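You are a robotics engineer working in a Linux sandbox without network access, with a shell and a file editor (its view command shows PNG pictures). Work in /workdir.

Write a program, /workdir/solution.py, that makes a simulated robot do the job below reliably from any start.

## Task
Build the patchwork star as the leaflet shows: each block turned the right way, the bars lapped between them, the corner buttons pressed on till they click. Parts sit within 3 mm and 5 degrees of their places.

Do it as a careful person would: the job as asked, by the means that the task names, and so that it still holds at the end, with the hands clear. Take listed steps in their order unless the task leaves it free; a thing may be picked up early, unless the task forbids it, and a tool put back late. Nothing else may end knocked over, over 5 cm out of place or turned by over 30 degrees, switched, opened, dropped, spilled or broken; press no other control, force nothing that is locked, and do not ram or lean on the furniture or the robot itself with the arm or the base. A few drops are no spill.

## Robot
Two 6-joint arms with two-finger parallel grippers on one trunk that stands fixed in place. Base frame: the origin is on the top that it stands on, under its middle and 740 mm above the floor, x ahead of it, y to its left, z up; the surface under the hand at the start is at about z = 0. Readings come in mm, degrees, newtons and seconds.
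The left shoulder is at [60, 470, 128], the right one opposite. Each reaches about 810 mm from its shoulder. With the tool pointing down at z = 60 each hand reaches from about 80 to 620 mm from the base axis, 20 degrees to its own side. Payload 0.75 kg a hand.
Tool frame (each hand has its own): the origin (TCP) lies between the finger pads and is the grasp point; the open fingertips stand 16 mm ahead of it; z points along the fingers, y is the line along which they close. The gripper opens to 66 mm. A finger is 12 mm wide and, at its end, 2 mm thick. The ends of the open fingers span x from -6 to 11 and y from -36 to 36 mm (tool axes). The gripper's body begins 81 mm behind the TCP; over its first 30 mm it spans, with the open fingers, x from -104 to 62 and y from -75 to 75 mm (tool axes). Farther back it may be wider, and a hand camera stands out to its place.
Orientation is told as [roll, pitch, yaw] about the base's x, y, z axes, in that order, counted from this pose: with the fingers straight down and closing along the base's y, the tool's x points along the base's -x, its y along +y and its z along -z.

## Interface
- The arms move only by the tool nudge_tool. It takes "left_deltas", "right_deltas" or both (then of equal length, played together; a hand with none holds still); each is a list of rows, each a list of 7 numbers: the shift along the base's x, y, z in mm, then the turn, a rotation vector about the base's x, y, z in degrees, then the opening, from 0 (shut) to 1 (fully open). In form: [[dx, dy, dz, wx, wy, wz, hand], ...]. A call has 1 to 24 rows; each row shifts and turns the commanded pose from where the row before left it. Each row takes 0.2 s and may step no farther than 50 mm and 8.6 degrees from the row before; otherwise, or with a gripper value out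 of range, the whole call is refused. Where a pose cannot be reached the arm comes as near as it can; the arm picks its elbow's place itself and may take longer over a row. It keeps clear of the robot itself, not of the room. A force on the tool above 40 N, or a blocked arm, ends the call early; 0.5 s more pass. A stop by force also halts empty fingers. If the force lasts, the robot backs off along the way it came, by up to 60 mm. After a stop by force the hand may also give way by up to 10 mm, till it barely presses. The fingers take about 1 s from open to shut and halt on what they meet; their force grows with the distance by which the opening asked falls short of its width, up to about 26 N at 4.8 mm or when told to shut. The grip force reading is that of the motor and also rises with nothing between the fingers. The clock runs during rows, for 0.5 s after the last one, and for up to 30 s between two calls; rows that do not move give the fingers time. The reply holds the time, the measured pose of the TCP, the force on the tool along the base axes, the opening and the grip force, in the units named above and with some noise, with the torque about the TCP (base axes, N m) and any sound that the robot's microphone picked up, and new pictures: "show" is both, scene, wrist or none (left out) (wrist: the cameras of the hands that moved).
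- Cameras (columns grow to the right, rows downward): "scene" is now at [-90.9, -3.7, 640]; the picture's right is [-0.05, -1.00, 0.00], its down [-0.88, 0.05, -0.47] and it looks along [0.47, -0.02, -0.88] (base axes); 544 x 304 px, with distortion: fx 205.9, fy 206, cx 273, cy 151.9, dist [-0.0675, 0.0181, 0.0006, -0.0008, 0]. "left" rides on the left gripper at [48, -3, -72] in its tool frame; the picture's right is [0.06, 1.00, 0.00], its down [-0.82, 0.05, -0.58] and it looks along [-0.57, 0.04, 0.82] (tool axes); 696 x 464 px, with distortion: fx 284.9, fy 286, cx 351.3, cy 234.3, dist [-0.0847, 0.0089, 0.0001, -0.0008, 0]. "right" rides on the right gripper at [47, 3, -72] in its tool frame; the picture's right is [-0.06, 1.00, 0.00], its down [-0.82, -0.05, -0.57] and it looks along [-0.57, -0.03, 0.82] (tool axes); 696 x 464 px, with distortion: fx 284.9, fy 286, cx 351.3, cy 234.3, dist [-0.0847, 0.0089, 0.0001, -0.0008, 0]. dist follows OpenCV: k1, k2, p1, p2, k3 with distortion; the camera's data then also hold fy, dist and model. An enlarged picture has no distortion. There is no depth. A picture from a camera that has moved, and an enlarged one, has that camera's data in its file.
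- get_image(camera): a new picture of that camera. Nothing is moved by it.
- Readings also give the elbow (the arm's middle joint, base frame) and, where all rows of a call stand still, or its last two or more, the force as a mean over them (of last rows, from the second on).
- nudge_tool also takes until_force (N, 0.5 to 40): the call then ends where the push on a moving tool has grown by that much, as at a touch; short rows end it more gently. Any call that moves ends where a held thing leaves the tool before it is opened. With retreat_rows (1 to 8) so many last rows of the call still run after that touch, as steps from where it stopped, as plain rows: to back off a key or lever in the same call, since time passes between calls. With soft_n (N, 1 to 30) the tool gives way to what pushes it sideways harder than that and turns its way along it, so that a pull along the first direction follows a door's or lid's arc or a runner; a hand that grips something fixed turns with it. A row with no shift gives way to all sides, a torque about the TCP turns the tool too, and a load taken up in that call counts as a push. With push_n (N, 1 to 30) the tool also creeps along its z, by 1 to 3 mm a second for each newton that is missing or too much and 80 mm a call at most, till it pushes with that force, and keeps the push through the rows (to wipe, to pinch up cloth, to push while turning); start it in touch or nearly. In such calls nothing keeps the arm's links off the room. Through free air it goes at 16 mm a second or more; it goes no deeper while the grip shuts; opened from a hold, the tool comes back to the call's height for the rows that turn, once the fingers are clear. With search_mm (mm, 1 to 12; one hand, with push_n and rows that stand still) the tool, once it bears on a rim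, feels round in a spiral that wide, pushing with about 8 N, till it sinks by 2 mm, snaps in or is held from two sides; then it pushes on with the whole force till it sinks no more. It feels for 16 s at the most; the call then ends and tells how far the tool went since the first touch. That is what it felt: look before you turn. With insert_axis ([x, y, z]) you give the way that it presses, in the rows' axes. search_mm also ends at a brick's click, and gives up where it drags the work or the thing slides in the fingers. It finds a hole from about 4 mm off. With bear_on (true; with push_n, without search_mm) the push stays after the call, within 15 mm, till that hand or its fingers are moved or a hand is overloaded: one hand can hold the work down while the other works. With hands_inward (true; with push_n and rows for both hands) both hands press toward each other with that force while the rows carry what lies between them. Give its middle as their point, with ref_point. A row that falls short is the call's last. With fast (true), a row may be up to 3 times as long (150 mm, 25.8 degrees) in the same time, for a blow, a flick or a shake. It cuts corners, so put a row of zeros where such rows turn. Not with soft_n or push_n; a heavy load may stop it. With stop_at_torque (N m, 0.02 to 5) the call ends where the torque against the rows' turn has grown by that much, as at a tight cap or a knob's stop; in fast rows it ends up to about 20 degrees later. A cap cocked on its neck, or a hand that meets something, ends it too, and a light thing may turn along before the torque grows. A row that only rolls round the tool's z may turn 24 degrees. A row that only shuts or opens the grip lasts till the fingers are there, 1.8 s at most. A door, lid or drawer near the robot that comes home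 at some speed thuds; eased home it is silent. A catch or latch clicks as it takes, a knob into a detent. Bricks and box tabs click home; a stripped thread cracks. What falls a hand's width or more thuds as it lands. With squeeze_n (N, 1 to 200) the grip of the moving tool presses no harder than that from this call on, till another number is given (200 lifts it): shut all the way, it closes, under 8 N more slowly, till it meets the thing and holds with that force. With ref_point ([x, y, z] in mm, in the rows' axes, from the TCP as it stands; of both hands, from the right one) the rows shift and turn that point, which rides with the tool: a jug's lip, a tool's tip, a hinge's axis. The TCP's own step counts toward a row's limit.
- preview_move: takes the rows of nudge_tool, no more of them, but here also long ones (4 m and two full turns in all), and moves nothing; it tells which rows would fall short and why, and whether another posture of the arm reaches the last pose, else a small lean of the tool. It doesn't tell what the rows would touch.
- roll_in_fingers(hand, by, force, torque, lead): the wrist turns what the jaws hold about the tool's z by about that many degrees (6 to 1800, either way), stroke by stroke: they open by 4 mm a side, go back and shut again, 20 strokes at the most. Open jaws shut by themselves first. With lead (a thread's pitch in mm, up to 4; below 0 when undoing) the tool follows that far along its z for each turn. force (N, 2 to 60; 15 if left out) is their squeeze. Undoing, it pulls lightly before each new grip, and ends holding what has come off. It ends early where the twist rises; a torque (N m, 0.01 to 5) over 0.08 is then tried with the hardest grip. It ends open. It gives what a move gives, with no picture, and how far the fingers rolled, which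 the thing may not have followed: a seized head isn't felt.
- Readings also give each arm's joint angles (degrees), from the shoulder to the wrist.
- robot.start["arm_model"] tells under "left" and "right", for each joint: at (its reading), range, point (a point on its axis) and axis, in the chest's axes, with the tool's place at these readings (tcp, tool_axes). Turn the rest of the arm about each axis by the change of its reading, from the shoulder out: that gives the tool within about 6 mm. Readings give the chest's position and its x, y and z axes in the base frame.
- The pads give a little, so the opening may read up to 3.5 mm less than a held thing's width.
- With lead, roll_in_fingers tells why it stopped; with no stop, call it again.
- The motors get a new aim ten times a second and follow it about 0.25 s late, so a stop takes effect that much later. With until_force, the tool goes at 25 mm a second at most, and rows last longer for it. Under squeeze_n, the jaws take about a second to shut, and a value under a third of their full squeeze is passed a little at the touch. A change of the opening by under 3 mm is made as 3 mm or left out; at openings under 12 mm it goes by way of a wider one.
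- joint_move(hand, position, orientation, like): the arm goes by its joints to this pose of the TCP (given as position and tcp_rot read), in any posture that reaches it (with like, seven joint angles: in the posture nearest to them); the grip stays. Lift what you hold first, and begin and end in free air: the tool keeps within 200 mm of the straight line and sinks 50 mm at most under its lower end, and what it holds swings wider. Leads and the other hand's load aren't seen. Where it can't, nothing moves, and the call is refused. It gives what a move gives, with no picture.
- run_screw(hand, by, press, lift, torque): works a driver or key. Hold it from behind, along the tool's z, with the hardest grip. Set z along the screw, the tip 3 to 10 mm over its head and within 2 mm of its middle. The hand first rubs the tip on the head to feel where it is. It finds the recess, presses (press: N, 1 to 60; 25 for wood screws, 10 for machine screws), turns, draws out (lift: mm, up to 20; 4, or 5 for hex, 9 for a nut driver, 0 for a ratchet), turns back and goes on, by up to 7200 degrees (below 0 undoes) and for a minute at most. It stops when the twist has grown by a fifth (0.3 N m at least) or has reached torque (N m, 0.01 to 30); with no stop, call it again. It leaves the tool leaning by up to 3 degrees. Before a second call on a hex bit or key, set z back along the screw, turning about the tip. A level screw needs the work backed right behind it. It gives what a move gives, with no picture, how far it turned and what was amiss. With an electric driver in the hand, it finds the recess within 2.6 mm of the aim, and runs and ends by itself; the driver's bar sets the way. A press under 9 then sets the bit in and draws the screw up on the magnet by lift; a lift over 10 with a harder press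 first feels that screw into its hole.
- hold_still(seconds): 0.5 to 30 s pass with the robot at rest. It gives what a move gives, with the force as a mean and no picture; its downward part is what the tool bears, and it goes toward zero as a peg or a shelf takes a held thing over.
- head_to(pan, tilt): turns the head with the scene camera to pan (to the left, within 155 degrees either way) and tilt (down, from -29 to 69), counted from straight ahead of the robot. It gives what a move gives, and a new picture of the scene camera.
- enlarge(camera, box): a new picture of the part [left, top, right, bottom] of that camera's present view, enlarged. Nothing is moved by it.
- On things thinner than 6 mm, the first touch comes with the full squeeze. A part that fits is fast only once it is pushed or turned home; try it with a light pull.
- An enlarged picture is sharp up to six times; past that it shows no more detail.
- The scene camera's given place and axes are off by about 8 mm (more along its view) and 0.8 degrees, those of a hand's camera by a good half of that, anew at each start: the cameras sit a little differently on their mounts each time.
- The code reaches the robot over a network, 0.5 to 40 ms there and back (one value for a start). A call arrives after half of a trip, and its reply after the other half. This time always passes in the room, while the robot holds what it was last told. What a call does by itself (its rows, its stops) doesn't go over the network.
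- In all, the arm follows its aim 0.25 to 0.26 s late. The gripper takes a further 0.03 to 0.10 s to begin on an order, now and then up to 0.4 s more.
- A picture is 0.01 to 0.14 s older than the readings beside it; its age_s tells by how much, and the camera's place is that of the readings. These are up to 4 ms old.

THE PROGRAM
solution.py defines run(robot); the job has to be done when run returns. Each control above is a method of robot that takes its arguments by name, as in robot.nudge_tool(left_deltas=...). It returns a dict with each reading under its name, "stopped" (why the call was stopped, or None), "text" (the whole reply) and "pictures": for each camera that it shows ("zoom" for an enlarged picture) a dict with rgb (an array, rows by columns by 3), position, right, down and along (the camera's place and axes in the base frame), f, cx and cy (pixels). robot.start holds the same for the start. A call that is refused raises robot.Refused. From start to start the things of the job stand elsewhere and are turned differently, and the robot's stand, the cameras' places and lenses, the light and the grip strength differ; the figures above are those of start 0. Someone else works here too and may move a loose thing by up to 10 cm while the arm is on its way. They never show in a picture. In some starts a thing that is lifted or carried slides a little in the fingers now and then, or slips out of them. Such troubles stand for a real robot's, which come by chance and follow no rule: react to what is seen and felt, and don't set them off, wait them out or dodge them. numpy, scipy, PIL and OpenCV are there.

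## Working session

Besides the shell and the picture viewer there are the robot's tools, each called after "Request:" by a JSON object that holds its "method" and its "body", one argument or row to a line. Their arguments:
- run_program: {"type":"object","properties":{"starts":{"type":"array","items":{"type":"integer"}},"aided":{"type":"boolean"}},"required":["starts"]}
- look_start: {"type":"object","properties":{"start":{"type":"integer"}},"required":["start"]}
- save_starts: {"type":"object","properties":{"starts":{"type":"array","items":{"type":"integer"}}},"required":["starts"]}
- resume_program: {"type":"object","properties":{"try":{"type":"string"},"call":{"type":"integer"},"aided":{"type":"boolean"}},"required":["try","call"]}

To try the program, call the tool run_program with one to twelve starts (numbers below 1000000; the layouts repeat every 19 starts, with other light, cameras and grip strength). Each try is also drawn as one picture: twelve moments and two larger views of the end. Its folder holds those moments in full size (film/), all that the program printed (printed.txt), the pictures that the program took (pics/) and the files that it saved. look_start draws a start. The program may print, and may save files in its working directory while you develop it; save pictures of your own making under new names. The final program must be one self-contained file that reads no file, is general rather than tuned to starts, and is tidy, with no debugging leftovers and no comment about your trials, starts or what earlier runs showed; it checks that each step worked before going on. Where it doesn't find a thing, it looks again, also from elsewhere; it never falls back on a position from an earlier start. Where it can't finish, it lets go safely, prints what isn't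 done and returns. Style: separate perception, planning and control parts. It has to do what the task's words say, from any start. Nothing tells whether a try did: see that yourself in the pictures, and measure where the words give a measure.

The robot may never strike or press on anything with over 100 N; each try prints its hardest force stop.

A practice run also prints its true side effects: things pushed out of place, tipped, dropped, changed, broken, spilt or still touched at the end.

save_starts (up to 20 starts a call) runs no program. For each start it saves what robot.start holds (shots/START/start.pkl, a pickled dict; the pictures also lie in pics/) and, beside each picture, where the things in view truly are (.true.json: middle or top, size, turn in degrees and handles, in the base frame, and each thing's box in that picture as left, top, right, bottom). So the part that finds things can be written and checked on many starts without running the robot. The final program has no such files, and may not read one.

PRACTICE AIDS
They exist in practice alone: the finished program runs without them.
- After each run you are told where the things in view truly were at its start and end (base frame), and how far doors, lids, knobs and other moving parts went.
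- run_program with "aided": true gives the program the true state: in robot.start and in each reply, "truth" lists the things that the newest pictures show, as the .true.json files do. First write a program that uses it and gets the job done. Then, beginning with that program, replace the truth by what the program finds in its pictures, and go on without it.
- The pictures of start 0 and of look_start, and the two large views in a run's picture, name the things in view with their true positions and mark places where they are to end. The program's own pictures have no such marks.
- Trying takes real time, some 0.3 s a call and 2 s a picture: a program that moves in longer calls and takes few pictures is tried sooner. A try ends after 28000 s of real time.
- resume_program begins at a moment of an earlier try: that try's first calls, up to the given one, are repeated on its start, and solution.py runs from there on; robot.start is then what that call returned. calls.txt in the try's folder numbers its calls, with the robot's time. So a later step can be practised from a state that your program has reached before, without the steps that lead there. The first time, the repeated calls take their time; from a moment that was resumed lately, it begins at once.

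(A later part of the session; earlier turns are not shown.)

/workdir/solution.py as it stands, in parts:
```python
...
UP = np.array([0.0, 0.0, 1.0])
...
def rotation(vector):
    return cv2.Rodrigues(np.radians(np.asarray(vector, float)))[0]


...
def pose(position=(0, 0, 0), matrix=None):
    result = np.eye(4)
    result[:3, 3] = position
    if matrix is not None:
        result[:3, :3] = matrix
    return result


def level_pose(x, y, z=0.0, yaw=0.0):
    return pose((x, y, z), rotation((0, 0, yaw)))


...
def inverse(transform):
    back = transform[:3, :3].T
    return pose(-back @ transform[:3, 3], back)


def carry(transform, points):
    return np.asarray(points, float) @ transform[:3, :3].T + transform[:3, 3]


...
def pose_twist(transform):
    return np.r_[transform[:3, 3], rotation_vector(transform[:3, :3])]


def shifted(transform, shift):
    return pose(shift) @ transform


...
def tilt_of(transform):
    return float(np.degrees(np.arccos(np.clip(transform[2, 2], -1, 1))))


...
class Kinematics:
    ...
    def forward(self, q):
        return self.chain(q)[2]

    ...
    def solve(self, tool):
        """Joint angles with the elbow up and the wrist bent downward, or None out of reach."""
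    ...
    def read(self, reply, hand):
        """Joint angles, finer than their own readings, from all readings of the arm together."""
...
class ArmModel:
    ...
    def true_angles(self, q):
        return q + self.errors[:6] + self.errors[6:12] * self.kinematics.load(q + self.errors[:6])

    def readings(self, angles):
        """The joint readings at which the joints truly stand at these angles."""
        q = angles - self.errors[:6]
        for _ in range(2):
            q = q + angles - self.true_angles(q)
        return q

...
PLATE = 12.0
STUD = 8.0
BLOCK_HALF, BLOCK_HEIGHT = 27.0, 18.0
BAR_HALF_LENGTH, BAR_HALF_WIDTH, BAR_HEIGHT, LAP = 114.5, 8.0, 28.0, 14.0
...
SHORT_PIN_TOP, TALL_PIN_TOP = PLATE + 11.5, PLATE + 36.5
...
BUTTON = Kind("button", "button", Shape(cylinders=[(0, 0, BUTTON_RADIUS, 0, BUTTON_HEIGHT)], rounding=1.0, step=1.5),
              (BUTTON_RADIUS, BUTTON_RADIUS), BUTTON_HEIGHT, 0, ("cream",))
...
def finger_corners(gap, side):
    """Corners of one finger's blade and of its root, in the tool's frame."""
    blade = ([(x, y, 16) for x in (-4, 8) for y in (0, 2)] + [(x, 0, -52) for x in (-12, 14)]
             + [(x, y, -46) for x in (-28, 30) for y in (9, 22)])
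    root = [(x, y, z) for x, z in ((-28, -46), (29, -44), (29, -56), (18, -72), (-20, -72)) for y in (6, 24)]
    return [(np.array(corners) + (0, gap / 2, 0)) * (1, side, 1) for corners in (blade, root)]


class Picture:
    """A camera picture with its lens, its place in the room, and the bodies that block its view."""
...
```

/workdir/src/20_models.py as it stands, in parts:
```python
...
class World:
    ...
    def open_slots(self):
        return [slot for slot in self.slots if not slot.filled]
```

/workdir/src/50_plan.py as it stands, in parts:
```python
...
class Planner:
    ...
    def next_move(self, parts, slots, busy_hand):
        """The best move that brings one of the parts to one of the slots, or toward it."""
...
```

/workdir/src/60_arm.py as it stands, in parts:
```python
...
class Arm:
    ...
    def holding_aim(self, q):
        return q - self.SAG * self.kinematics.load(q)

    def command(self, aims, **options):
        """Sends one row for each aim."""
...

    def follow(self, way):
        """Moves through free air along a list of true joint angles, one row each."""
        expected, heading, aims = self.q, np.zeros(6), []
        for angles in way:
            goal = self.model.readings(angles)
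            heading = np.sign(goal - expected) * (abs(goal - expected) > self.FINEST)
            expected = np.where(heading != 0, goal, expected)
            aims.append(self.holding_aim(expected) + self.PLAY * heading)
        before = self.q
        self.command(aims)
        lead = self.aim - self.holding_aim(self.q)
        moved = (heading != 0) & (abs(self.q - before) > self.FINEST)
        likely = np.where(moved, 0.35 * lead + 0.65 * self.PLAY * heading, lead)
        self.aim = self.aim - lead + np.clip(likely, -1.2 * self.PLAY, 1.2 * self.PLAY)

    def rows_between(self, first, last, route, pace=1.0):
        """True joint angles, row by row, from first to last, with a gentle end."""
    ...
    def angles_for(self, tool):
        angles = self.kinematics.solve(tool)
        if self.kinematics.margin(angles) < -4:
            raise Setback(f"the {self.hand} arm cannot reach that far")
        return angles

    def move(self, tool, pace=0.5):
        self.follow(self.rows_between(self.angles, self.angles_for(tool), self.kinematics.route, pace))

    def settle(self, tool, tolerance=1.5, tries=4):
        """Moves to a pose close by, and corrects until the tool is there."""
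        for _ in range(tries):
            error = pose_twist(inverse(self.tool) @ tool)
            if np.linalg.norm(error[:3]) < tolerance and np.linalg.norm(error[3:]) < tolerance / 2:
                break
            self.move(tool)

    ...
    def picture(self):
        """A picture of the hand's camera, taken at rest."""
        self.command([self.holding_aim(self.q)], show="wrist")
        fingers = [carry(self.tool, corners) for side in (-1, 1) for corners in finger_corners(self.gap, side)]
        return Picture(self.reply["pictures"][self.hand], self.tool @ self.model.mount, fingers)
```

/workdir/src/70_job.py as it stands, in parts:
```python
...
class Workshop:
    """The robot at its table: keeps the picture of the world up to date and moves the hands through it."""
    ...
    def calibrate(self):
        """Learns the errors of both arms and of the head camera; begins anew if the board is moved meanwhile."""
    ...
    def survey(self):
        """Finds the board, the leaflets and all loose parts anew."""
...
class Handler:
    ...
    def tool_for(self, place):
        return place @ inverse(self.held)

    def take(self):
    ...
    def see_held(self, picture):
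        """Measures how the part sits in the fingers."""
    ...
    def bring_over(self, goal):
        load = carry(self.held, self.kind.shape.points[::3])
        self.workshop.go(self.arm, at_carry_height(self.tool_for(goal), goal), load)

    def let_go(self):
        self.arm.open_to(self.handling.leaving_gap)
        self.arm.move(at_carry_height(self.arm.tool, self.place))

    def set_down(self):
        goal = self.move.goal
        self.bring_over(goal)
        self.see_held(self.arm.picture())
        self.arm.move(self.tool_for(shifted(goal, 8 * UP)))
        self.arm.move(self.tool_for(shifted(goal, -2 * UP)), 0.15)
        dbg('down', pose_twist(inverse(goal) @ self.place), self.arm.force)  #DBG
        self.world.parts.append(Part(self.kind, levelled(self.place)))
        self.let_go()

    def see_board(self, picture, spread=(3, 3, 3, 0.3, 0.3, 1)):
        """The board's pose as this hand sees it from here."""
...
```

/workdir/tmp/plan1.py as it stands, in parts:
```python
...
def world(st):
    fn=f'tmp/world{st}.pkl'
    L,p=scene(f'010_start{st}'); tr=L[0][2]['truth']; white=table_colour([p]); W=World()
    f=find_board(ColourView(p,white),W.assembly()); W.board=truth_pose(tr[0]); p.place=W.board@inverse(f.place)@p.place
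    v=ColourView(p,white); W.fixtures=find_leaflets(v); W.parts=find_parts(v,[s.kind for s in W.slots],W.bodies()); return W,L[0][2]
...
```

View /workdir/tmp/a.png

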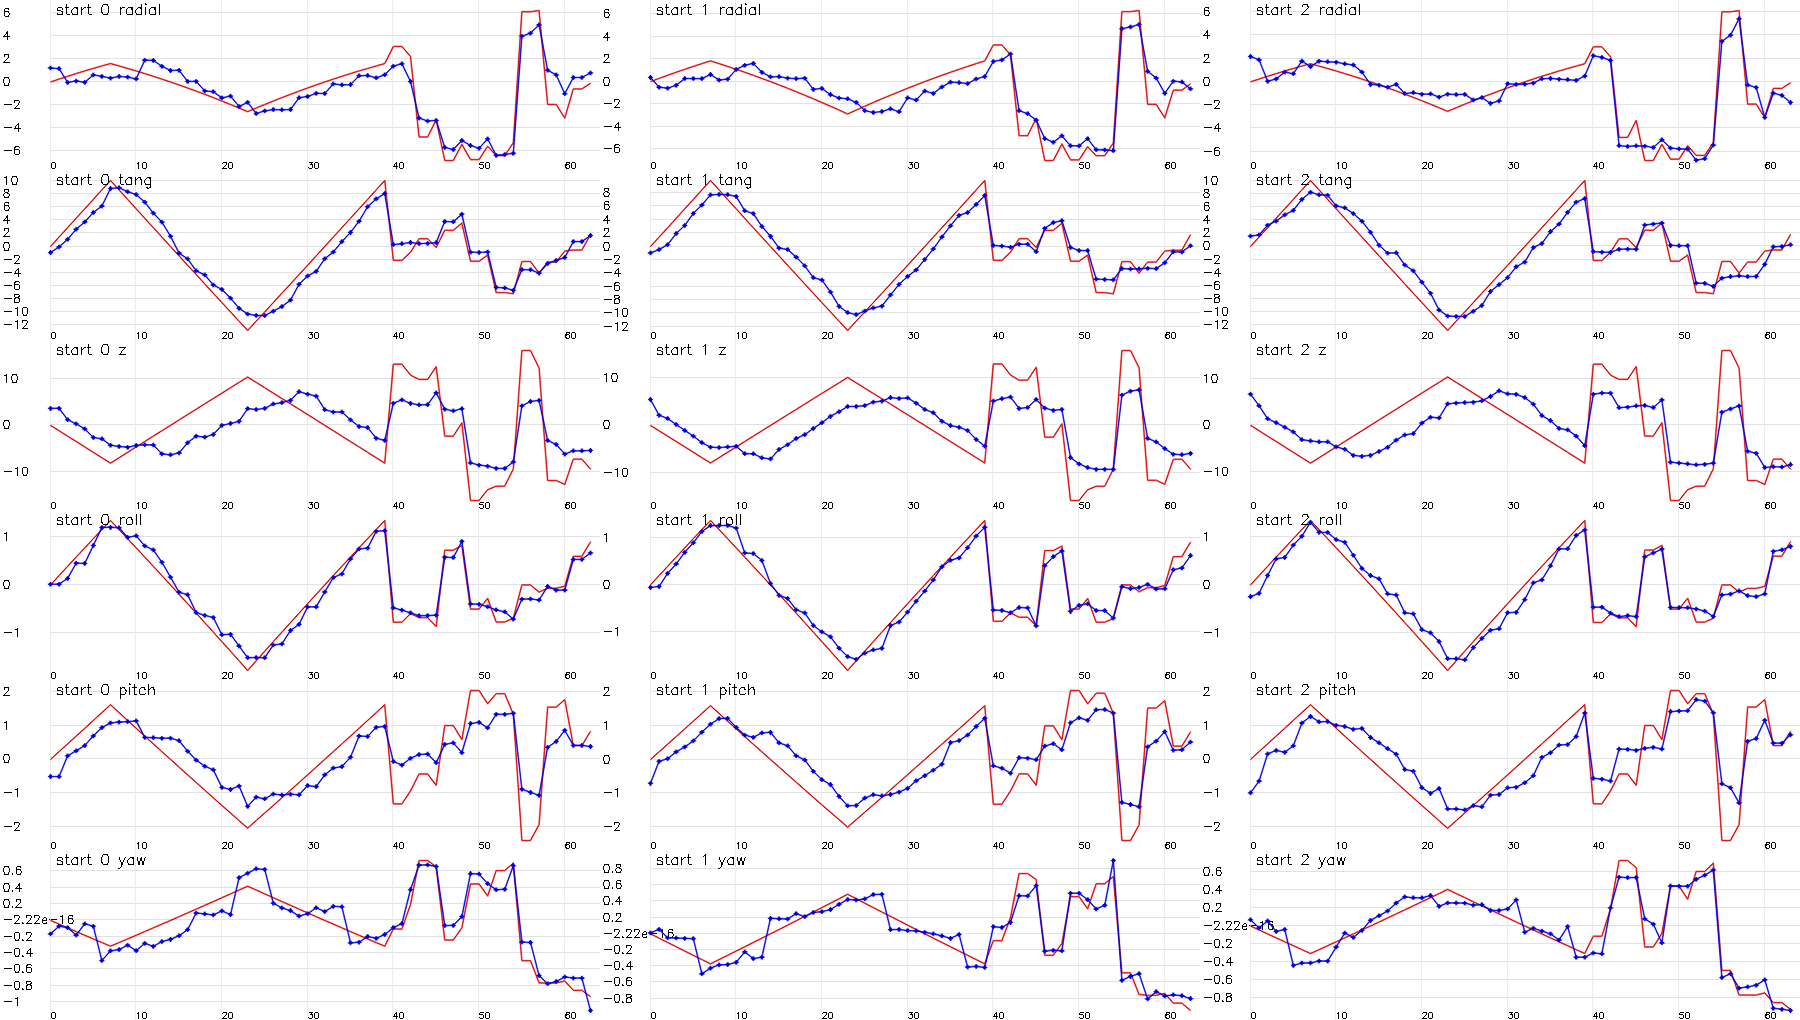

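```bash
cd /workdir; python3 - <<'E'
s=open('/workdir/src/60_arm.py').read()
s=s.replace('''    def follow(self, way):
        """Moves through free air along a list of true joint angles, one row each."""''','''    def follow(self, way, touching=False):
        """Moves along a list of true joint angles, one row each; in free air, learns where the aim stands."""''')
s=s.replace('''        self.command(aims)
        lead =''','''        self.command(aims)
        if touching:
            return
        lead =''')
s=s.replace('''    def move(self, tool, pace=0.5):
        self.follow(self.rows_between(self.angles, self.angles_for(tool), self.kinematics.route, pace))
''','''    def move(self, tool, pace=0.5, touching=False):
        self.follow(self.rows_between(self.angles, self.angles_for(tool), self.kinematics.route, pace), touching)

    def nudge(self, *twists, **options):
        """Shifts and turns the aim, one row for each twist, along the room's axes and about the tool's middle."""
        aims, tool = [], self.kinematics.forward(self.model.true_angles(self.aim))
        for twist in twists:
            tool = pose(tool[:3, 3] + twist[:3], rotation(twist[3:]) @ tool[:3, :3])
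            aims.append(self.model.readings(self.angles_for(tool)))
        self.command(aims, **options)
''')
open('/workdir/src/60_arm.py','w').write(s)
s=open('/workdir/src/70_job.py').read()
s=s.replace("shifted(goal, -2 * UP)), 0.15)","shifted(goal, -2 * UP)), 0.15, touching=True)")
open('/workdir/src/70_job.py','w').write(s)
E
cat > dev/rec.py <<'E'
import pickle, time, traceback
np.set_printoptions(suppress=True,precision=2,linewidth=200)
REC=[]
def dbg(*a):
    with open('dbg.txt','a') as f: print(len(REC[0].log)-1 if REC else '',*[round(v,2) if isinstance(v,float) else v for v in a],file=f)
class Rec:
    """development wrapper: logs every call"""
    def __init__(s,robot):
        s.robot=robot; s.start=robot.start; s.Refused=robot.Refused; s.t0=time.time(); s.tag=None
        s.log=[('start',{},s.strip(robot.start),None)]; s.extra=lambda:{}; REC[:]=[s]; s.notes=[]
    def strip(s,r):
        o={k:v for k,v in r.items() if k!='pictures'}
        o['pictures']={c:{k:(v if k!='rgb' else cv2.imencode('.png',v)[1]) for k,v in p.items()} for c,p in r.get('pictures',{}).items()}
        return o
    def __getattr__(s,name):
        def f(**kw):
            r=getattr(s.robot,name)(**kw)
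            s.log.append((name,kw,s.strip(r),dict(tag=s.tag,t=time.time()-s.t0,**s.extra())))
            return r
        return f
    def save(s): pickle.dump(s.log,open('log.pkl','wb')); pickle.dump(s.notes,open('notes.pkl','wb')); print('real time',round(time.time()-s.t0))
def keep(what,**kw): REC[0].notes.append((len(REC[0].log)-1,what,kw))
def snapshot(w):
    keep('state',board=w.world.board,filled=[s.filled for s in w.world.slots],parts=[(p.kind.name,p.place) for p in w.world.parts],
         fixtures=[(s.boxes,T) for s,T in w.world.fixtures],errors={h:a.model.errors for h,a in w.arms.items()},
         mounts={h:a.model.rated_mount for h,a in w.arms.items()},aims={h:a.aim for h,a in w.arms.items()},
         head=w.head_correction,whites=dict(w.whites),busy=w.busy and w.busy.hand)
E
cat > dev/e8.py <<'E'
def entry_of(slot):
    x,y=slot.local[:2,3]
    if slot.kind.family=='block': return STUD
    if slot.kind is BUTTON: return TALL_PIN_TOP-PLATE-BAR_HEIGHT
    return TALL_PIN_TOP-PLATE if max(abs(x),abs(y))>100 else BLOCK_HEIGHT
class X(Handler):
    def look(s):
        p=s.arm.picture(); s.see_held(p); b=s.see_board(p); s.seat=b@inverse(s.world.board)@s.move.goal
        if s.kind is BUTTON: s.seat=s.seat@level_pose(0,0,0,s.err()[5])
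        keep('look',hand=s.arm.hand,kind=s.kind.name,cam=p.place,tool=s.arm.tool,place=s.place,board=b,seat=s.seat,filled=[x.filled for x in s.world.slots]); dbg('  look',s.err())
    def err(s): return pose_twist(inverse(s.seat)@s.place)
    def at(s,h,d=(0,0)): return s.tool_for(s.seat@level_pose(d[0],d[1],h))
    def builtin(s,h):
        a=s.arm; a.move(s.at(h+1)); a.move(s.at(h-1),touching=True); dbg('  pre',s.err(),a.force); z=a.tool[:3,3].copy()
        a.command([a.aim]*2,push_n=10 if s.kind is not BUTTON else 14,search_mm=3,insert_axis=[0,0,-1])
        dbg('  search',s.err(),a.force,[l for l in a.reply['text'].split('\n') if not l.startswith(('left','right','chest','head','truth'))])
        a.aim=a.model.readings(a.kinematics.solve(shifted(a.kinematics.forward(a.model.true_angles(a.holding_aim(a.q))),-12*UP)))
        return s.err()[2]<h-2
    def tap(s,h,n=12):
        a=s.arm
        for i in range(n):
            a.move(s.at(h+2)); e0=s.err()
            a.move(s.at(h-3),.06,touching=True); e=s.err(); dbg('  tap',e0,e,a.force)
            if e[2]<h-1.2: return True
            if a.force[2]<2.5:
                a.nudge((0,0,-2,0,0,0)); e=s.err(); dbg('  more',e,a.force)
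                if e[2]<h-1.2: return True
        return False
    def slide(s,h,n=25):
        a=s.arm; a.move(s.at(h+2)); a.move(s.at(h-1.5),.06,touching=True)
        for i in range(n):
            e=s.err(); dbg('  slide',e,a.force)
            if e[2]<h-1.2: return True
            d=-(s.seat[:3,:3]@np.r_[e[:2],0]); d=d/np.linalg.norm(d)*min(2,.6+np.linalg.norm(d)); dz=np.clip((a.force[2]-3.5)*.3,-1,1)
            a.nudge(np.r_[d[:2],dz,0,0,-.6*e[5]*(s.kind is not BUTTON)])
        return False
    def insert(s,order):
        a,slot=s.arm,s.move.slot; h=entry_of(slot); s.seat=s.move.goal
        s.bring_over(s.move.goal); s.look()
        side=(inverse(s.seat)@s.world.board)[:2,:2]@[0,-3.] if slot.kind.family=='block' and slot.local[1,3]>50 else (0,0)
        a.settle(s.at(max(h+8,36 if slot.kind.family=='block' else 0),side),2); a.move(s.at(h+6,side)); s.look()
        out=''
        for name in order:
            REC[0].tag=name; k=len(REC[0].log); ok=getattr(s,name)(h); out+=name[0]+str(len(REC[0].log)-k)+('+' if ok else '-')
            if ok: break
            a.move(s.at(h+5)); s.look()
        REC[0].tag=None
        if ok:
            goal=s.handling.short_of_seat
            for i in range(25):
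                e=s.err(); dbg('  home',e,a.force,[l for l in a.reply['text'].split('\n') if 'click' in l or 'sound' in l])
                if e[2]<goal+.7 and s.kind is not BUTTON or a.force[2]>(26 if s.kind is BUTTON else 14): break
                a.nudge((0,0,-np.clip(e[2]-goal,1.5,2.5 if a.force[2]>4 else 5),0,0,0))
            out+=' z%.1f'%e[2]
            a.command([a.aim],show='wrist'); p=Picture(a.reply['pictures'][a.hand],a.tool@a.model.mount,[carry(a.tool,c) for d in(-1,1) for c in finger_corners(a.gap,d)])
            s.see_held(p); b=s.see_board(p); dbg('  seated',pose_twist(inverse(b@inverse(s.world.board)@s.move.goal)@s.place))
            keep('seated',hand=a.hand,kind=s.kind.name,cam=p.place,tool=a.tool,place=s.place,board=b,seat=b@inverse(s.world.board)@s.move.goal,filled=[x.filled for x in s.world.slots])
            a.move(a.tool,touching=True); s.let_go(); slot.filled=True; a.picture()
        dbg('RESULT',s.kind.name,slot.local[:2,3],out); print(s.kind.name[:3],out,end=' | ')
        return ok
def run(robot):
    rb=Rec(robot)
    try:
        w=Workshop(rb); w.calibrate(); w.survey(); print(len(w.world.parts),'parts'); names=['builtin','tap','slide']; n=int(robot.start['left_position'][0]); bad=0
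        while w.world.open_slots():
            snapshot(w); slots=[s for s in w.world.open_slots() if s.step==w.world.open_slots()[0].step]
            m=w.planner.next_move([p for p in w.world.parts if any(p.kind is s.kind for s in slots)],slots,w.busy and w.busy.hand)
            x=X(w,m); dbg('MOVE',m.hand,m.part.kind.name,m.slot and m.slot.local[:2,3],'lean',180-tilt_of(m.grip),'reach',np.linalg.norm((m.goal[:3,3]-x.arm.kinematics.shoulder)[:2]))
            try: x.take()
            except Setback as e:
                dbg('SETBACK',e); print(e); bad+=1
                if bad>3: break
                x.arm.move(shifted(x.arm.tool,max(0,100-x.arm.tool[2,3])*UP)); w.survey(); continue
            if m.slot is None: x.set_down(); continue
            n+=1
            if not x.insert([names[(n+i)%3] for i in range(3)]): break
    except Exception: print(traceback.format_exc()[-500:])
    finally: rb.save()
E
cat src/*.py dev/rec.py dev/e8.py > solution.py; python3 -c "import solution"
```

```text
(no output)
```

Request:
{"method": "run_program", "body": {
  "starts": [0,1,5,12],
  "aided": true
}}

```text
start 0: the program ran to its end; ended at 139 s after 67 calls; force stops 0; side effects: patch block5 is still touched; picture: runs/011_start0/film.png
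truly, at the start (base frame, mm): patchwork board middle [385.0, -10.0, 25.0], turned -87.0 degrees; patchwork block middle [260.0, 187.0, 9.0], turned -130.0 degrees; patchwork block middle [399.0, 284.0, 9.0], turned -114.0 degrees; patchwork block middle [471.0, 419.0, 9.0], turned 131.0 degrees; patchwork block middle [183.0, 337.0, 9.0], turned -31.0 degrees; patchwork block middle [467.0, 180.0, 9.0], turned 177.0 degrees; patchwork block middle [309.0, 284.0, 9.0], turned -122.0 degrees; patchwork block middle [370.0, 194.0, 9.0], turned 164.0 degrees; patchwork block middle [346.0, 406.0, 9.0], turned -121.0 degrees; patchwork block middle [485.0, 265.0, 9.0], turned -19.0 degrees; light bar middle [319.0, -166.0, 14.0], turned 0.0 degrees; light bar middle [347.0, -210.0, 14.0], turned 1.0 degrees; light bar middle [326.0, -254.0, 14.0], turned -3.0 degrees; dark bar middle [367.0, -312.0, 14.0], turned -1.0 degrees; dark bar middle [453.0, -360.0, 14.0], turned 1.0 degrees; dark bar middle [338.0, -423.0, 14.0], turned 0.0 degrees
truly, at the end (base frame, mm): patchwork board middle [381.0, -4.0, 25.0], turned -87.0 degrees; patchwork block middle [260.0, 187.0, 9.0], turned -130.0 degrees; patchwork block middle [471.0, 419.0, 9.0], turned 131.0 degrees; patchwork block middle [183.0, 337.0, 9.0], turned -31.0 degrees; patchwork block middle [467.0, 180.0, 9.0], turned 177.0 degrees; patchwork block middle [306.0, 64.0, 21.0], turned -177.0 degrees; patchwork block middle [370.0, 194.0, 9.0], turned 164.0 degrees; patchwork block middle [346.0, 406.0, 9.0], turned -121.0 degrees; patchwork block middle [485.0, 265.0, 9.0], turned -19.0 degrees; light bar middle [319.0, -166.0, 14.0], turned 0.0 degrees; light bar middle [347.0, -210.0, 14.0], turned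 1.0 degrees; light bar middle [326.0, -254.0, 14.0], turned -3.0 degrees; dark bar middle [367.0, -312.0, 14.0], turned -1.0 degrees; dark bar middle [453.0, -360.0, 14.0], turned 1.0 degrees; dark bar middle [338.0, -423.0, 14.0], turned 0.0 degrees; dark bar middle [285.0, -563.0, 14.0], turned 22.0 degrees
20 parts
le "solution.py", line 1480, in run
    if not x.insert([names[(n+i)%3] for i in range(3)]): break
           ~~~~~~~~^^^^^^^^^^^^^^^^^^^^^^^^^^^^^^^^^^^^
  File "solution.py", line 1460, in insert
    s.see_held(p); b=s.see_board(p); dbg('  seated',pose_twist(inverse(b@inverse(s.world.board)@s.move.goal)@s.place))
                     ~~~~~~~~~~~^^^
  File "solution.py", line 1376, in see_board
    raise Setback("the board is not where it was")
<run_path>.Setback: the board is not where it was

real time 174

start 1: the program ran to its end; ended at 133 s after 67 calls; force stops 0; side effects: patch block6 is still touched; picture: runs/011_start1/film.png
truly, at the start (base frame, mm): patchwork board middle [345.0, 0.0, 25.0], turned -89.0 degrees; patchwork block middle [169.0, 199.0, 9.0], turned -73.0 degrees; patchwork block middle [332.0, 317.0, 9.0], turned -16.0 degrees; patchwork block middle [434.0, 421.0, 9.0], turned -78.0 degrees; patchwork block middle [228.0, 407.0, 9.0], turned 12.0 degrees; patchwork block middle [432.0, 175.0, 9.0], turned -179.0 degrees; patchwork block middle [178.0, 305.0, 9.0], turned -80.0 degrees; patchwork block middle [339.0, 219.0, 9.0], turned 35.0 degrees; patchwork block middle [307.0, 418.0, 9.0], turned -101.0 degrees; patchwork block middle [434.0, 315.0, 9.0], turned -4.0 degrees; light bar middle [283.0, -173.0, 14.0], turned 3.0 degrees; light bar middle [279.0, -223.0, 14.0], turned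 0.0 degrees; light bar middle [315.0, -266.0, 14.0], turned -4.0 degrees; dark bar middle [301.0, -318.0, 14.0], turned 0.0 degrees; dark bar middle [230.0, -365.0, 14.0], turned -2.0 degrees; dark bar middle [321.0, -405.0, 14.0], turned 1.0 degrees
truly, at the end (base frame, mm): patchwork board middle [345.0, 0.0, 25.0], turned -89.0 degrees; patchwork block middle [169.0, 199.0, 9.0], turned -73.0 degrees; patchwork block middle [332.0, 317.0, 9.0], turned -16.0 degrees; patchwork block middle [434.0, 421.0, 9.0], turned -78.0 degrees; patchwork block middle [228.0, 407.0, 9.0], turned 12.0 degrees; patchwork block middle [432.0, 175.0, 9.0], turned -179.0 degrees; patchwork block middle [178.0, 305.0, 9.0], turned -80.0 degrees; patchwork block middle [273.0, 70.0, 21.0], turned -179.0 degrees; patchwork block middle [307.0, 418.0, 9.0], turned -101.0 degrees; patchwork block middle [434.0, 315.0, 9.0], turned -4.0 degrees; light bar middle [283.0, -173.0, 14.0], turned 3.0 degrees; light bar middle [279.0, -223.0, 14.0], turned 0.0 degrees; light bar middle [315.0, -266.0, 14.0], turned -4.0 degrees; dark bar middle [301.0, -318.0, 14.0], turned 0.0 degrees; dark bar middle [230.0, -365.0, 14.0], turned -2.0 degrees; dark bar middle [321.0, -405.0, 14.0], turned 1.0 degrees
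20 parts
iltin
    a.command([a.aim]*2,push_n=10 if s.kind is not BUTTON else 14,search_mm=3,insert_axis=[0,0,-1])
    ~~~~~~~~~^^^^^^^^^^^^^^^^^^^^^^^^^^^^^^^^^^^^^^^^^^^^^^^^^^^^^^^^^^^^^^^^^^^^^^^^^^^^^^^^^^^^^^
  File "solution.py", line 1110, in command
    raise Setback(f"the {self.hand} arm was stopped: {self.reply['stopped']}")
<run_path>.Setback: the left arm was stopped: stopped in row 2 (left hand): it sank and bears again, or is held from two sides; the commanded pose is now the measured one

real time 175

start 5: the program ran to its end; ended at 334 s after 205 calls; force stops 0; side effects: patch block2 is still touched; picture: runs/011_start5/film.png
truly, at the start (base frame, mm): patchwork board middle [397.0, 124.0, 25.0], turned -93.0 degrees; patchwork block middle [204.0, 254.0, 9.0], turned -22.0 degrees; patchwork block middle [400.0, 385.0, 9.0], turned -2.0 degrees; patchwork block middle [496.0, 525.0, 9.0], turned -117.0 degrees; patchwork block middle [208.0, 408.0, 9.0], turned 14.0 degrees; patchwork block middle [468.0, 308.0, 9.0], turned -175.0 degrees; patchwork block middle [314.0, 386.0, 9.0], turned -101.0 degrees; patchwork block middle [367.0, 304.0, 9.0], turned 174.0 degrees; patchwork block middle [316.0, 476.0, 9.0], turned -54.0 degrees; patchwork block middle [488.0, 389.0, 9.0], turned 5.0 degrees; light bar middle [356.0, -73.0, 14.0], turned -2.0 degrees; light bar middle [374.0, -116.0, 14.0], turned -3.0 degrees; light bar middle [362.0, -158.0, 14.0], turned 1.0 degrees; dark bar middle [346.0, -207.0, 14.0], turned 3.0 degrees; dark bar middle [370.0, -258.0, 14.0], turned -1.0 degrees; dark bar middle [380.0, -300.0, 14.0], turned 0.0 degrees
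truly, at the end (base frame, mm): patchwork board middle [399.0, 135.0, 25.0], turned -90.0 degrees; patchwork block middle [399.0, 135.0, 21.0], turned 180.0 degrees; patchwork block middle [328.0, 135.0, 21.0], turned 90.0 degrees; patchwork block middle [397.0, 63.0, 35.0], turned 180.0 degrees; patchwork block middle [208.0, 408.0, 9.0], turned 14.0 degrees; patchwork block middle [399.0, 206.0, 21.0], turned 0.0 degrees; patchwork block middle [328.0, 206.0, 21.0], turned 180.0 degrees; patchwork block middle [327.0, 64.0, 21.0], turned -90.0 degrees; patchwork block middle [471.0, 215.0, 27.0], turned 90.0 degrees; patchwork block middle [488.0, 389.0, 9.0], turned 5.0 degrees; light bar middle [356.0, -73.0, 14.0], turned -2.0 degrees; light bar middle [374.0, -116.0, 14.0], turned -3.0 degrees; light bar middle [362.0, -158.0, 14.0], turned 1.0 degrees; dark bar middle [346.0, -207.0, 14.0], turned 3.0 degrees; dark bar middle [370.0, -258.0, 14.0], turned -1.0 degrees; dark bar middle [380.0, -300.0, 14.0], turned 0.0 degrees
20 parts
tea t2+ z-0.4 | red s2+ z0.6 | red b3+ z-0.6 | yel t2+ z-0.1 | tea s2+ z0.6 | tea b3+ z-0.8 | e 0),side),2); a.move(s.at(h+6,side)); s.look()
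                                                                                                    ~~~~~~^^
  File "solution.py", line 1412, in look
    p=s.arm.picture(); s.see_held(p); b=s.see_board(p); s.seat=b@inverse(s.world.board)@s.move.goal
                                        ~~~~~~~~~~~^^^
  File "solution.py", line 1376, in see_board
    raise Setback("the board is not where it was")
<run_path>.Setback: the board is not where it was

real time 472

start 12: the program ran to its end; ended at 198 s after 115 calls; force stops 0; side effects: patch block2 is still touched; picture: runs/011_start12/film.png
truly, at the start (base frame, mm): patchwork board middle [353.0, -39.0, 25.0], turned -96.0 degrees; patchwork block middle [178.0, 156.0, 9.0], turned -97.0 degrees; patchwork block middle [324.0, 259.0, 9.0], turned -5.0 degrees; patchwork block middle [431.0, 359.0, 9.0], turned 64.0 degrees; patchwork block middle [114.0, 325.0, 9.0], turned 38.0 degrees; patchwork block middle [445.0, 165.0, 9.0], turned -178.0 degrees; patchwork block middle [206.0, 275.0, 9.0], turned -91.0 degrees; patchwork block middle [272.0, 140.0, 9.0], turned -179.0 degrees; patchwork block middle [279.0, 379.0, 9.0], turned -78.0 degrees; patchwork block middle [428.0, 264.0, 9.0], turned -2.0 degrees; light bar middle [383.0, -219.0, 14.0], turned -6.0 degrees; light bar middle [364.0, -278.0, 14.0], turned -1.0 degrees; light bar middle [330.0, -312.0, 14.0], turned 0.0 degrees; dark bar middle [279.0, -367.0, 14.0], turned 0.0 degrees; dark bar middle [330.0, -404.0, 14.0], turned 0.0 degrees; dark bar middle [330.0, -450.0, 14.0], turned 0.0 degrees
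truly, at the end (base frame, mm): patchwork board middle [347.0, -23.0, 25.0], turned -97.0 degrees; patchwork block middle [178.0, 156.0, 9.0], turned -97.0 degrees; patchwork block middle [324.0, 259.0, 9.0], turned -5.0 degrees; patchwork block middle [361.0, 30.0, 81.0], turned -6.0 degrees; patchwork block middle [114.0, 325.0, 9.0], turned 38.0 degrees; patchwork block middle [445.0, 165.0, 9.0], turned -178.0 degrees; patchwork block middle [285.0, 56.0, 21.0], turned 173.0 degrees; patchwork block middle [268.0, -85.0, 21.0], turned -97.0 degrees; patchwork block middle [279.0, 379.0, 9.0], turned -78.0 degrees; patchwork block middle [428.0, 264.0, 9.0], turned -2.0 degrees; light bar middle [383.0, -219.0, 14.0], turned -6.0 degrees; light bar middle [364.0, -278.0, 14.0], turned -1.0 degrees; light bar middle [330.0, -312.0, 14.0], turned 0.0 degrees; dark bar middle [279.0, -367.0, 14.0], turned 0.0 degrees; dark bar middle [330.0, -404.0, 14.0], turned 0.0 degrees; dark bar middle [330.0, -450.0, 14.0], turned 0.0 degrees
20 parts
tea s2+ z0.4 | tea b3+ z0.2 | ^^^^^^^^^^^^^^^^^^^^^^^^^^^^^^^^^
  File "solution.py", line 1443, in insert
    s.bring_over(s.move.goal); s.look()
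                               ~~~~~~^^
  File "solution.py", line 1412, in look
    p=s.arm.picture(); s.see_held(p); b=s.see_board(p); s.seat=b@inverse(s.world.board)@s.move.goal
                                        ~~~~~~~~~~~^^^
  File "solution.py", line 1376, in see_board
    raise Setback("the board is not where it was")
<run_path>.Setback: the board is not where it was

real time 272
```

```bash
cd /workdir; cat runs/011_start5/dbg.txt | cut -c1-260; cat runs/011_start0/dbg.txt | cut -c1-260
```

```text
51 MOVE left teal block [-71. -71.] lean 12.0 reach 383.35
53 hover teal block left 1.0 [-1.54  0.99 -1.36 -0.07 -0.31  0.51]
55 at part [ 0.31  0.08 -0.05  0.07 -0.15  0.05] [0.3 0.2 0.2]
56 gripped 53.3 [0.3 0.  6.1]
58 held 0.94 [-0.9   0.01  1.83  0.05  1.99 -0.15]
60 held 0.94 [0.09 0.15 0.05 0.55 0.   0.02]
60 board 0.99 472 [-0.75  0.53  0.27  0.32 -0.01  0.03]
60   look [ 1.07  1.96 58.15  1.03 -0.58 -0.02]
63 held 0.94 [-0.02 -0.13 -0.09 -0.18  0.    0.04]
63 board 0.99 315 [-0.31  0.45  0.6   0.32 -0.04 -0.01]
63   look [ 1.35 -0.79 12.67 -0.4  -0.17  0.25]
65   tap [-1.04 -0.97 11.18 -0.22  0.28  0.44] [ 0.54  0.3   6.    0.15  0.18 -0.01] [-0.1 -1.   2.9]
65   home [ 0.54  0.3   6.    0.15  0.18 -0.01] [-0.1 -1.   2.9] []
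66   home [ 0.34  0.08  0.92  0.17  0.17 -0.14] [ 0.5 -0.1  0.8] []
67   home [ 0.34  0.04 -0.44  0.15  0.12 -0.19] [-0.4 -0.2  6. ] []
68 held 0.92 [ 0.   -0.06  0.01 -0.32 -0.02  0.04]
68 board 0.98 265 [-0.79  0.58  0.16  0.28  0.02  0.05]
68   seated [ 0.04  0.06 -0.21 -0.2   0.16 -0.2 ]
72 RESULT teal block [-71. -71.] t2+ z-0.4
72 MOVE left red block [ -0. -71.] lean 12.0 reach 434.88
74 hover red block left 1.0 [ 3.02 -0.18 -0.98 -0.07 -0.5   0.36]
78 at part [-0.92  1.06 -0.1   0.29  0.38  0.14] [-1.8  0.6 -0.1]
79 gripped 53.3 [ 0.  -0.4  2.8]
81 held 0.97 [-0.23  0.78  0.37 -0.19  1.18  0.1 ]
83 held 0.99 [ 0.26  0.02 -0.33 -0.29 -0.71 -0.12]
83 board 0.99 550 [-0.56  0.07  0.28  0.32  0.11  0.03]
83   look [ 1.41 -1.25 60.46 -0.23 -0.41 -0.07]
88 held 0.97 [-0.13  0.1   0.17  0.29  0.24  0.13]
88 board 0.91 359 [-0.56  0.11  0.07  0.29  0.2  -0.01]
88   look [-0.27  2.23 11.68  0.52  0.44  0.38]
90   slide [ 0.07  0.31  5.17 -0.19 -0.11 -0.03] [ 1.2 -2.   2.1]
90   home [ 0.07  0.31  5.17 -0.19 -0.11 -0.03] [ 1.2 -2.   2.1] []
91   home [-0.    0.25  0.61 -0.08 -0.19 -0.07] [ 1.4 -0.8  1.4] []
92 held 0.95 [-0.1   0.    0.15  0.2   0.35  0.08]
92 board 0.91 334 [-0.54  0.14  0.18  0.29  0.17  0.02]
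92   seated [-0.15  0.4   0.49  0.17  0.18 -0.01]
96 RESULT red block [ -0. -71.] s2+ z0.6
96 MOVE left red block [-71.   0.] lean 12.0 reach 437.97
98 hover red block left 0.99 [-1.32 -0.6  -0.69 -0.14  0.1  -0.27]
100 at part [-0.84  0.29 -0.74 -0.3  -0.06  0.02] [ 1.2 -0.1  0.6]
101 gripped 53.3 [-1.   0.4  4.3]
103 held 0.93 [-0.6   0.03  1.77 -0.86  0.42  0.17]
106 held 0.98 [ 0.01 -0.13  0.1  -0.09  0.21  0.01]
106 board 0.97 657 [0.26 0.43 0.18 0.41 0.03 0.03]
106   look [ 1.66  0.77 60.   -0.58  0.36 -0.3 ]
109 held 0.98 [-0.05  0.11  0.04  0.26 -0.04  0.04]
109 board 0.96 628 [ 0.1   0.41  0.41  0.34 -0.06  0.07]
109   look [-1.29 -0.83 10.82  0.21  0.15  0.2 ]
111   pre [ 0.84 -0.12  6.71 -0.1  -0.22 -0.07] [0.6 0.5 3.7]
112   search [ 0.33 -0.21 -0.57 -0.17  0.15  0.46] [3.5 0.1 9.1] ['clock: 194.8', 'the left tool went since the first touch: [-0.1, 0.1, -0.6]']
112   home [ 0.33 -0.21 -0.57 -0.17  0.15  0.46] [3.5 0.1 9.1] []
113 held 0.98 [-0.02 -0.02  0.1  -0.63 -0.44 -0.09]
113 board 0.92 449 [ 0.1  -0.16  0.44  0.36 -0.05  0.04]
113   seated [ 0.34  0.21 -0.49 -0.8  -0.34  0.56]
117 RESULT red block [-71.   0.] b3+ z-0.6
117 MOVE left yellow block [0. 0.] lean 12.0 reach 483.71
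119 hover yellow block left 0.99 [ 0.15  0.95 -0.72 -0.42 -0.02  1.26]
126 at part [ 2.26  0.88  3.35 -0.25  0.44 -0.16] [-1.4 -0.1  1.9]
127 gripped 53.3 [0.  0.1 2.5]
129 held 0.97 [ 0.79 -0.57  0.39 -0.15 -0.29  0.17]
132 held 0.94 [-0.09 -0.01  0.17  0.04 -0.11  0.23]
132 board 0.94 507 [-1.62 -2.59  0.11  0.19 -0.04  0.83]
132   look [ 0.8   3.13 59.15 -0.11 -0.07 -0.9 ]
136 held 0.97 [ 0.04 -0.17 -0.11 -0.12 -0.01 -0.14]
136 board 0.89 518 [-1.39 -2.37  0.3   0.14 -0.05  0.85]
136   look [-0.93  0.04 13.64  0.04  0.18  0.19]
138   tap [ 0.51  0.03  9.07  0.2  -0.31 -0.13] [ 0.36  0.1   5.23 -0.12  0.03 -0.06] [-5.6  4.3  1.1]
138   home [ 0.36  0.1   5.23 -0.12  0.03 -0.06] [-5.6  4.3  1.1] []
139   home [ 0.88  0.04  3.55 -0.14  0.04  0.04] [-4.3  5.7  5.3] []
140   home [ 0.83  0.57  2.04 -0.15 -0.08  0.1 ] [-4.8  5.8  4.9] []
141   home [ 1.9   1.41  1.1   0.03 -0.25 -0.02] [-4.7  3.5  4.6] []
142   home [ 2.01  1.97 -0.13  0.09 -0.28 -0.01] [-5.3  3.5  6.1] []
143 held 0.95 [ 0.    0.06  0.05  0.26  0.05 -0.04]
143 board 0.85 496 [ 0.1  -0.5   0.35  0.17 -0.07  0.78]
143   seated [ 0.56  0.21 -0.31  0.34 -0.25  0.02]
147 RESULT yellow block [0. 0.] t2+ z-0.1
147 MOVE left teal block [ 71. -71.] lean 12.0 reach 491.29
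150 hover teal block left 0.99 [-1.19 -0.37 -1.37 -0.5   0.03  0.41]
152 at part [ 0.92  0.04 -0.86 -0.1   0.2  -0.26] [ 0.8 -0.2  1.1]
153 gripped 53.3 [ 1.2 -0.3  9.4]
155 held 0.96 [-0.18 -0.07  0.94 -0.75 -0.47  0.21]
157 held 0.93 [-0.    0.34  0.47  2.15  1.03 -0.18]
157 board 0.96 850 [-0.17 -1.34  0.3   0.18  0.16  0.78]
157   look [-1.73  0.33 59.41  2.1   0.73 -1.  ]
161 held 0.93 [ 0.2   0.05  0.26  0.32 -0.23 -0.06]
161 board 0.93 762 [-0.2  -1.16  0.14  0.25  0.2   0.74]
161   look [-0.9  -1.46 14.21  0.2  -0.09  0.08]
163   slide [ 0.25 -0.04  6.61 -0.03 -0.21 -0.15] [ 0.8 -1.   1. ]
163   home [ 0.25 -0.04  6.61 -0.03 -0.21 -0.15] [ 0.8 -1.   1. ] []
164   home [ 0.34  0.09  2.7   0.05 -0.11 -0.25] [ 0.7 -1.9  2.4] []
165   home [ 0.28  0.02  0.86  0.05 -0.13 -0.17] [-0.4 -0.5  4.5] []
166   home [ 0.29  0.12  0.76  0.04 -0.12 -0.22] [-0.5  0.7  5.6] []
167   home [ 0.07  0.34  0.62  0.11 -0.03 -0.31] [-1.1  2.3  8.8] []
168 held 0.96 [-0.1  -0.05 -0.28 -0.28 -0.05  0.1 ]
168 board 0.83 630 [-0.12 -1.12  0.09  0.25  0.17  0.77]
168   seated [-0.16  0.4   0.28 -0.12 -0.04 -0.27]
172 RESULT teal block [ 71. -71.] s2+ z0.6
172 MOVE left teal block [-71.  71.] lean 12.0 reach 496.75
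174 hover teal block left 0.99 [-1.31  2.09 -1.96 -0.06  0.67 -0.19]
176 at part [ 0.5  -0.11  0.12 -0.3   0.31  0.25] [ 0.3 -0.6  1.2]
177 gripped 53.3 [1.8 0.1 3.3]
179 held 0.96 [ 0.27  0.22  2.1   0.49  0.22 -0.16]
182 held 0.92 [-0.23 -0.11  0.   -1.05 -0.46  0.13]
182 board 0.94 943 [ 1.04 -0.26  0.55  0.17 -0.11  0.76]
182   look [ 2.27 -0.58 58.42 -0.99 -0.26 -1.2 ]
185 held 0.95 [ 0.04  0.08  0.15  0.37  0.19 -0.07]
185 board 0.93 815 [ 1.1  -0.25  0.71  0.19 -0.14  0.76]
185   look [-3.12 -0.25 14.08  0.29  0.28 -0.2 ]
187   pre [-0.2   1.15  6.6   0.21  0.22  0.06] [-0.9  1.3  1.2]
188   search [-0.4   2.65 -0.81 -0.87  0.05 -0.26] [-6.5 -3.7  8. ] ['clock: 309.8', 'the left tool went since the first touch: [-0.2, 3.3, 0.1]']
188   home [-0.4   2.65 -0.81 -0.87  0.05 -0.26] [-6.5 -3.7  8. ] []
189 held 0.79 [-2.12  0.78 -3.26 -0.66  0.49  0.29]
189 board 0.89 699 [-1.28 -0.92  0.16  0.3  -0.01  0.67]
189   seated [-1.9   1.13 -3.83 -1.63  0.61  0.23]
193 RESULT teal block [-71.  71.] b3+ z-0.8
193 MOVE left red block [71. -0.] lean 12.0 reach 535.0
195 hover red block left 0.99 [-3.84  1.95 -1.35  0.4   0.14  0.38]
197 at part [-0.02  0.06  0.26 -0.06 -0.28 -0.27] [0.1 0.  1.1]
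198 gripped 53.3 [-0.9 -0.3  3.5]
200 held 0.98 [-0.09  0.13  1.57  0.29  1.98  0.33]
202 held 0.93 [ 0.05 -0.38  0.63 -1.19 -0.6  -0.23]
202 board 0.81 677 [-10.96   1.13  -0.03  -0.01   0.23   2.15]
202   look [-6.99  1.75 62.92 -1.25 -0.06 -2.34]
205 held 0.95 [ 0.02  0.53 -0.39  1.82  0.38  0.15]
205 board 0.59 620 [-7.62  1.09 -2.63 -1.11  0.83  0.12]
51 MOVE left teal block [-71. -71.] lean 12.0 reach 484.55
53 hover teal block left 1.0 [-1.33  0.91 -1.82  0.38  0.14  0.41]
55 at part [-0.03 -0.44  0.79  0.09  0.07 -0.39] [ 0.3 -0.2  1.6]
56 gripped 53.4 [-0.5  0.6  7.7]
58 held 0.96 [0.25 0.09 1.23 0.53 1.33 0.22]
60 held 0.93 [ 0.15 -0.33  0.49 -1.16 -0.74 -0.18]
60 board 0.99 176 [-0.07  0.51 -0.23  0.13  0.01 -0.04]
60   look [-1.    1.46 60.21 -0.67 -1.   -0.42]
63 held 0.93 [-0.09  0.4  -0.55  1.3   0.71  0.14]
63 board 0.97 100 [-0.15  0.38 -0.21 -0.05  0.09  0.06]
63   look [ 0.33  0.55 12.01  1.14  0.86 -0.02]
65   pre [-0.31  0.45  5.4   0.18  0.11 -0.29] [ 0.3 -0.4  1.1]
66   search [ 6.73  3.4  -0.6  -0.43  1.48 -0.12] [  6.5 -10.1   9.3] ['clock: 138.0', 'the left tool went since the first touch: [-3.9, 7.3, -0.7]']
66   home [ 6.73  3.4  -0.6  -0.43  1.48 -0.12] [  6.5 -10.1   9.3] []
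67 held 0.91 [-0.29 -0.5   0.97 -2.5  -0.91 -0.37]
67 board 0.48 110 [-3.09 -2.94 -0.34  0.   -0.41  0.29]
```

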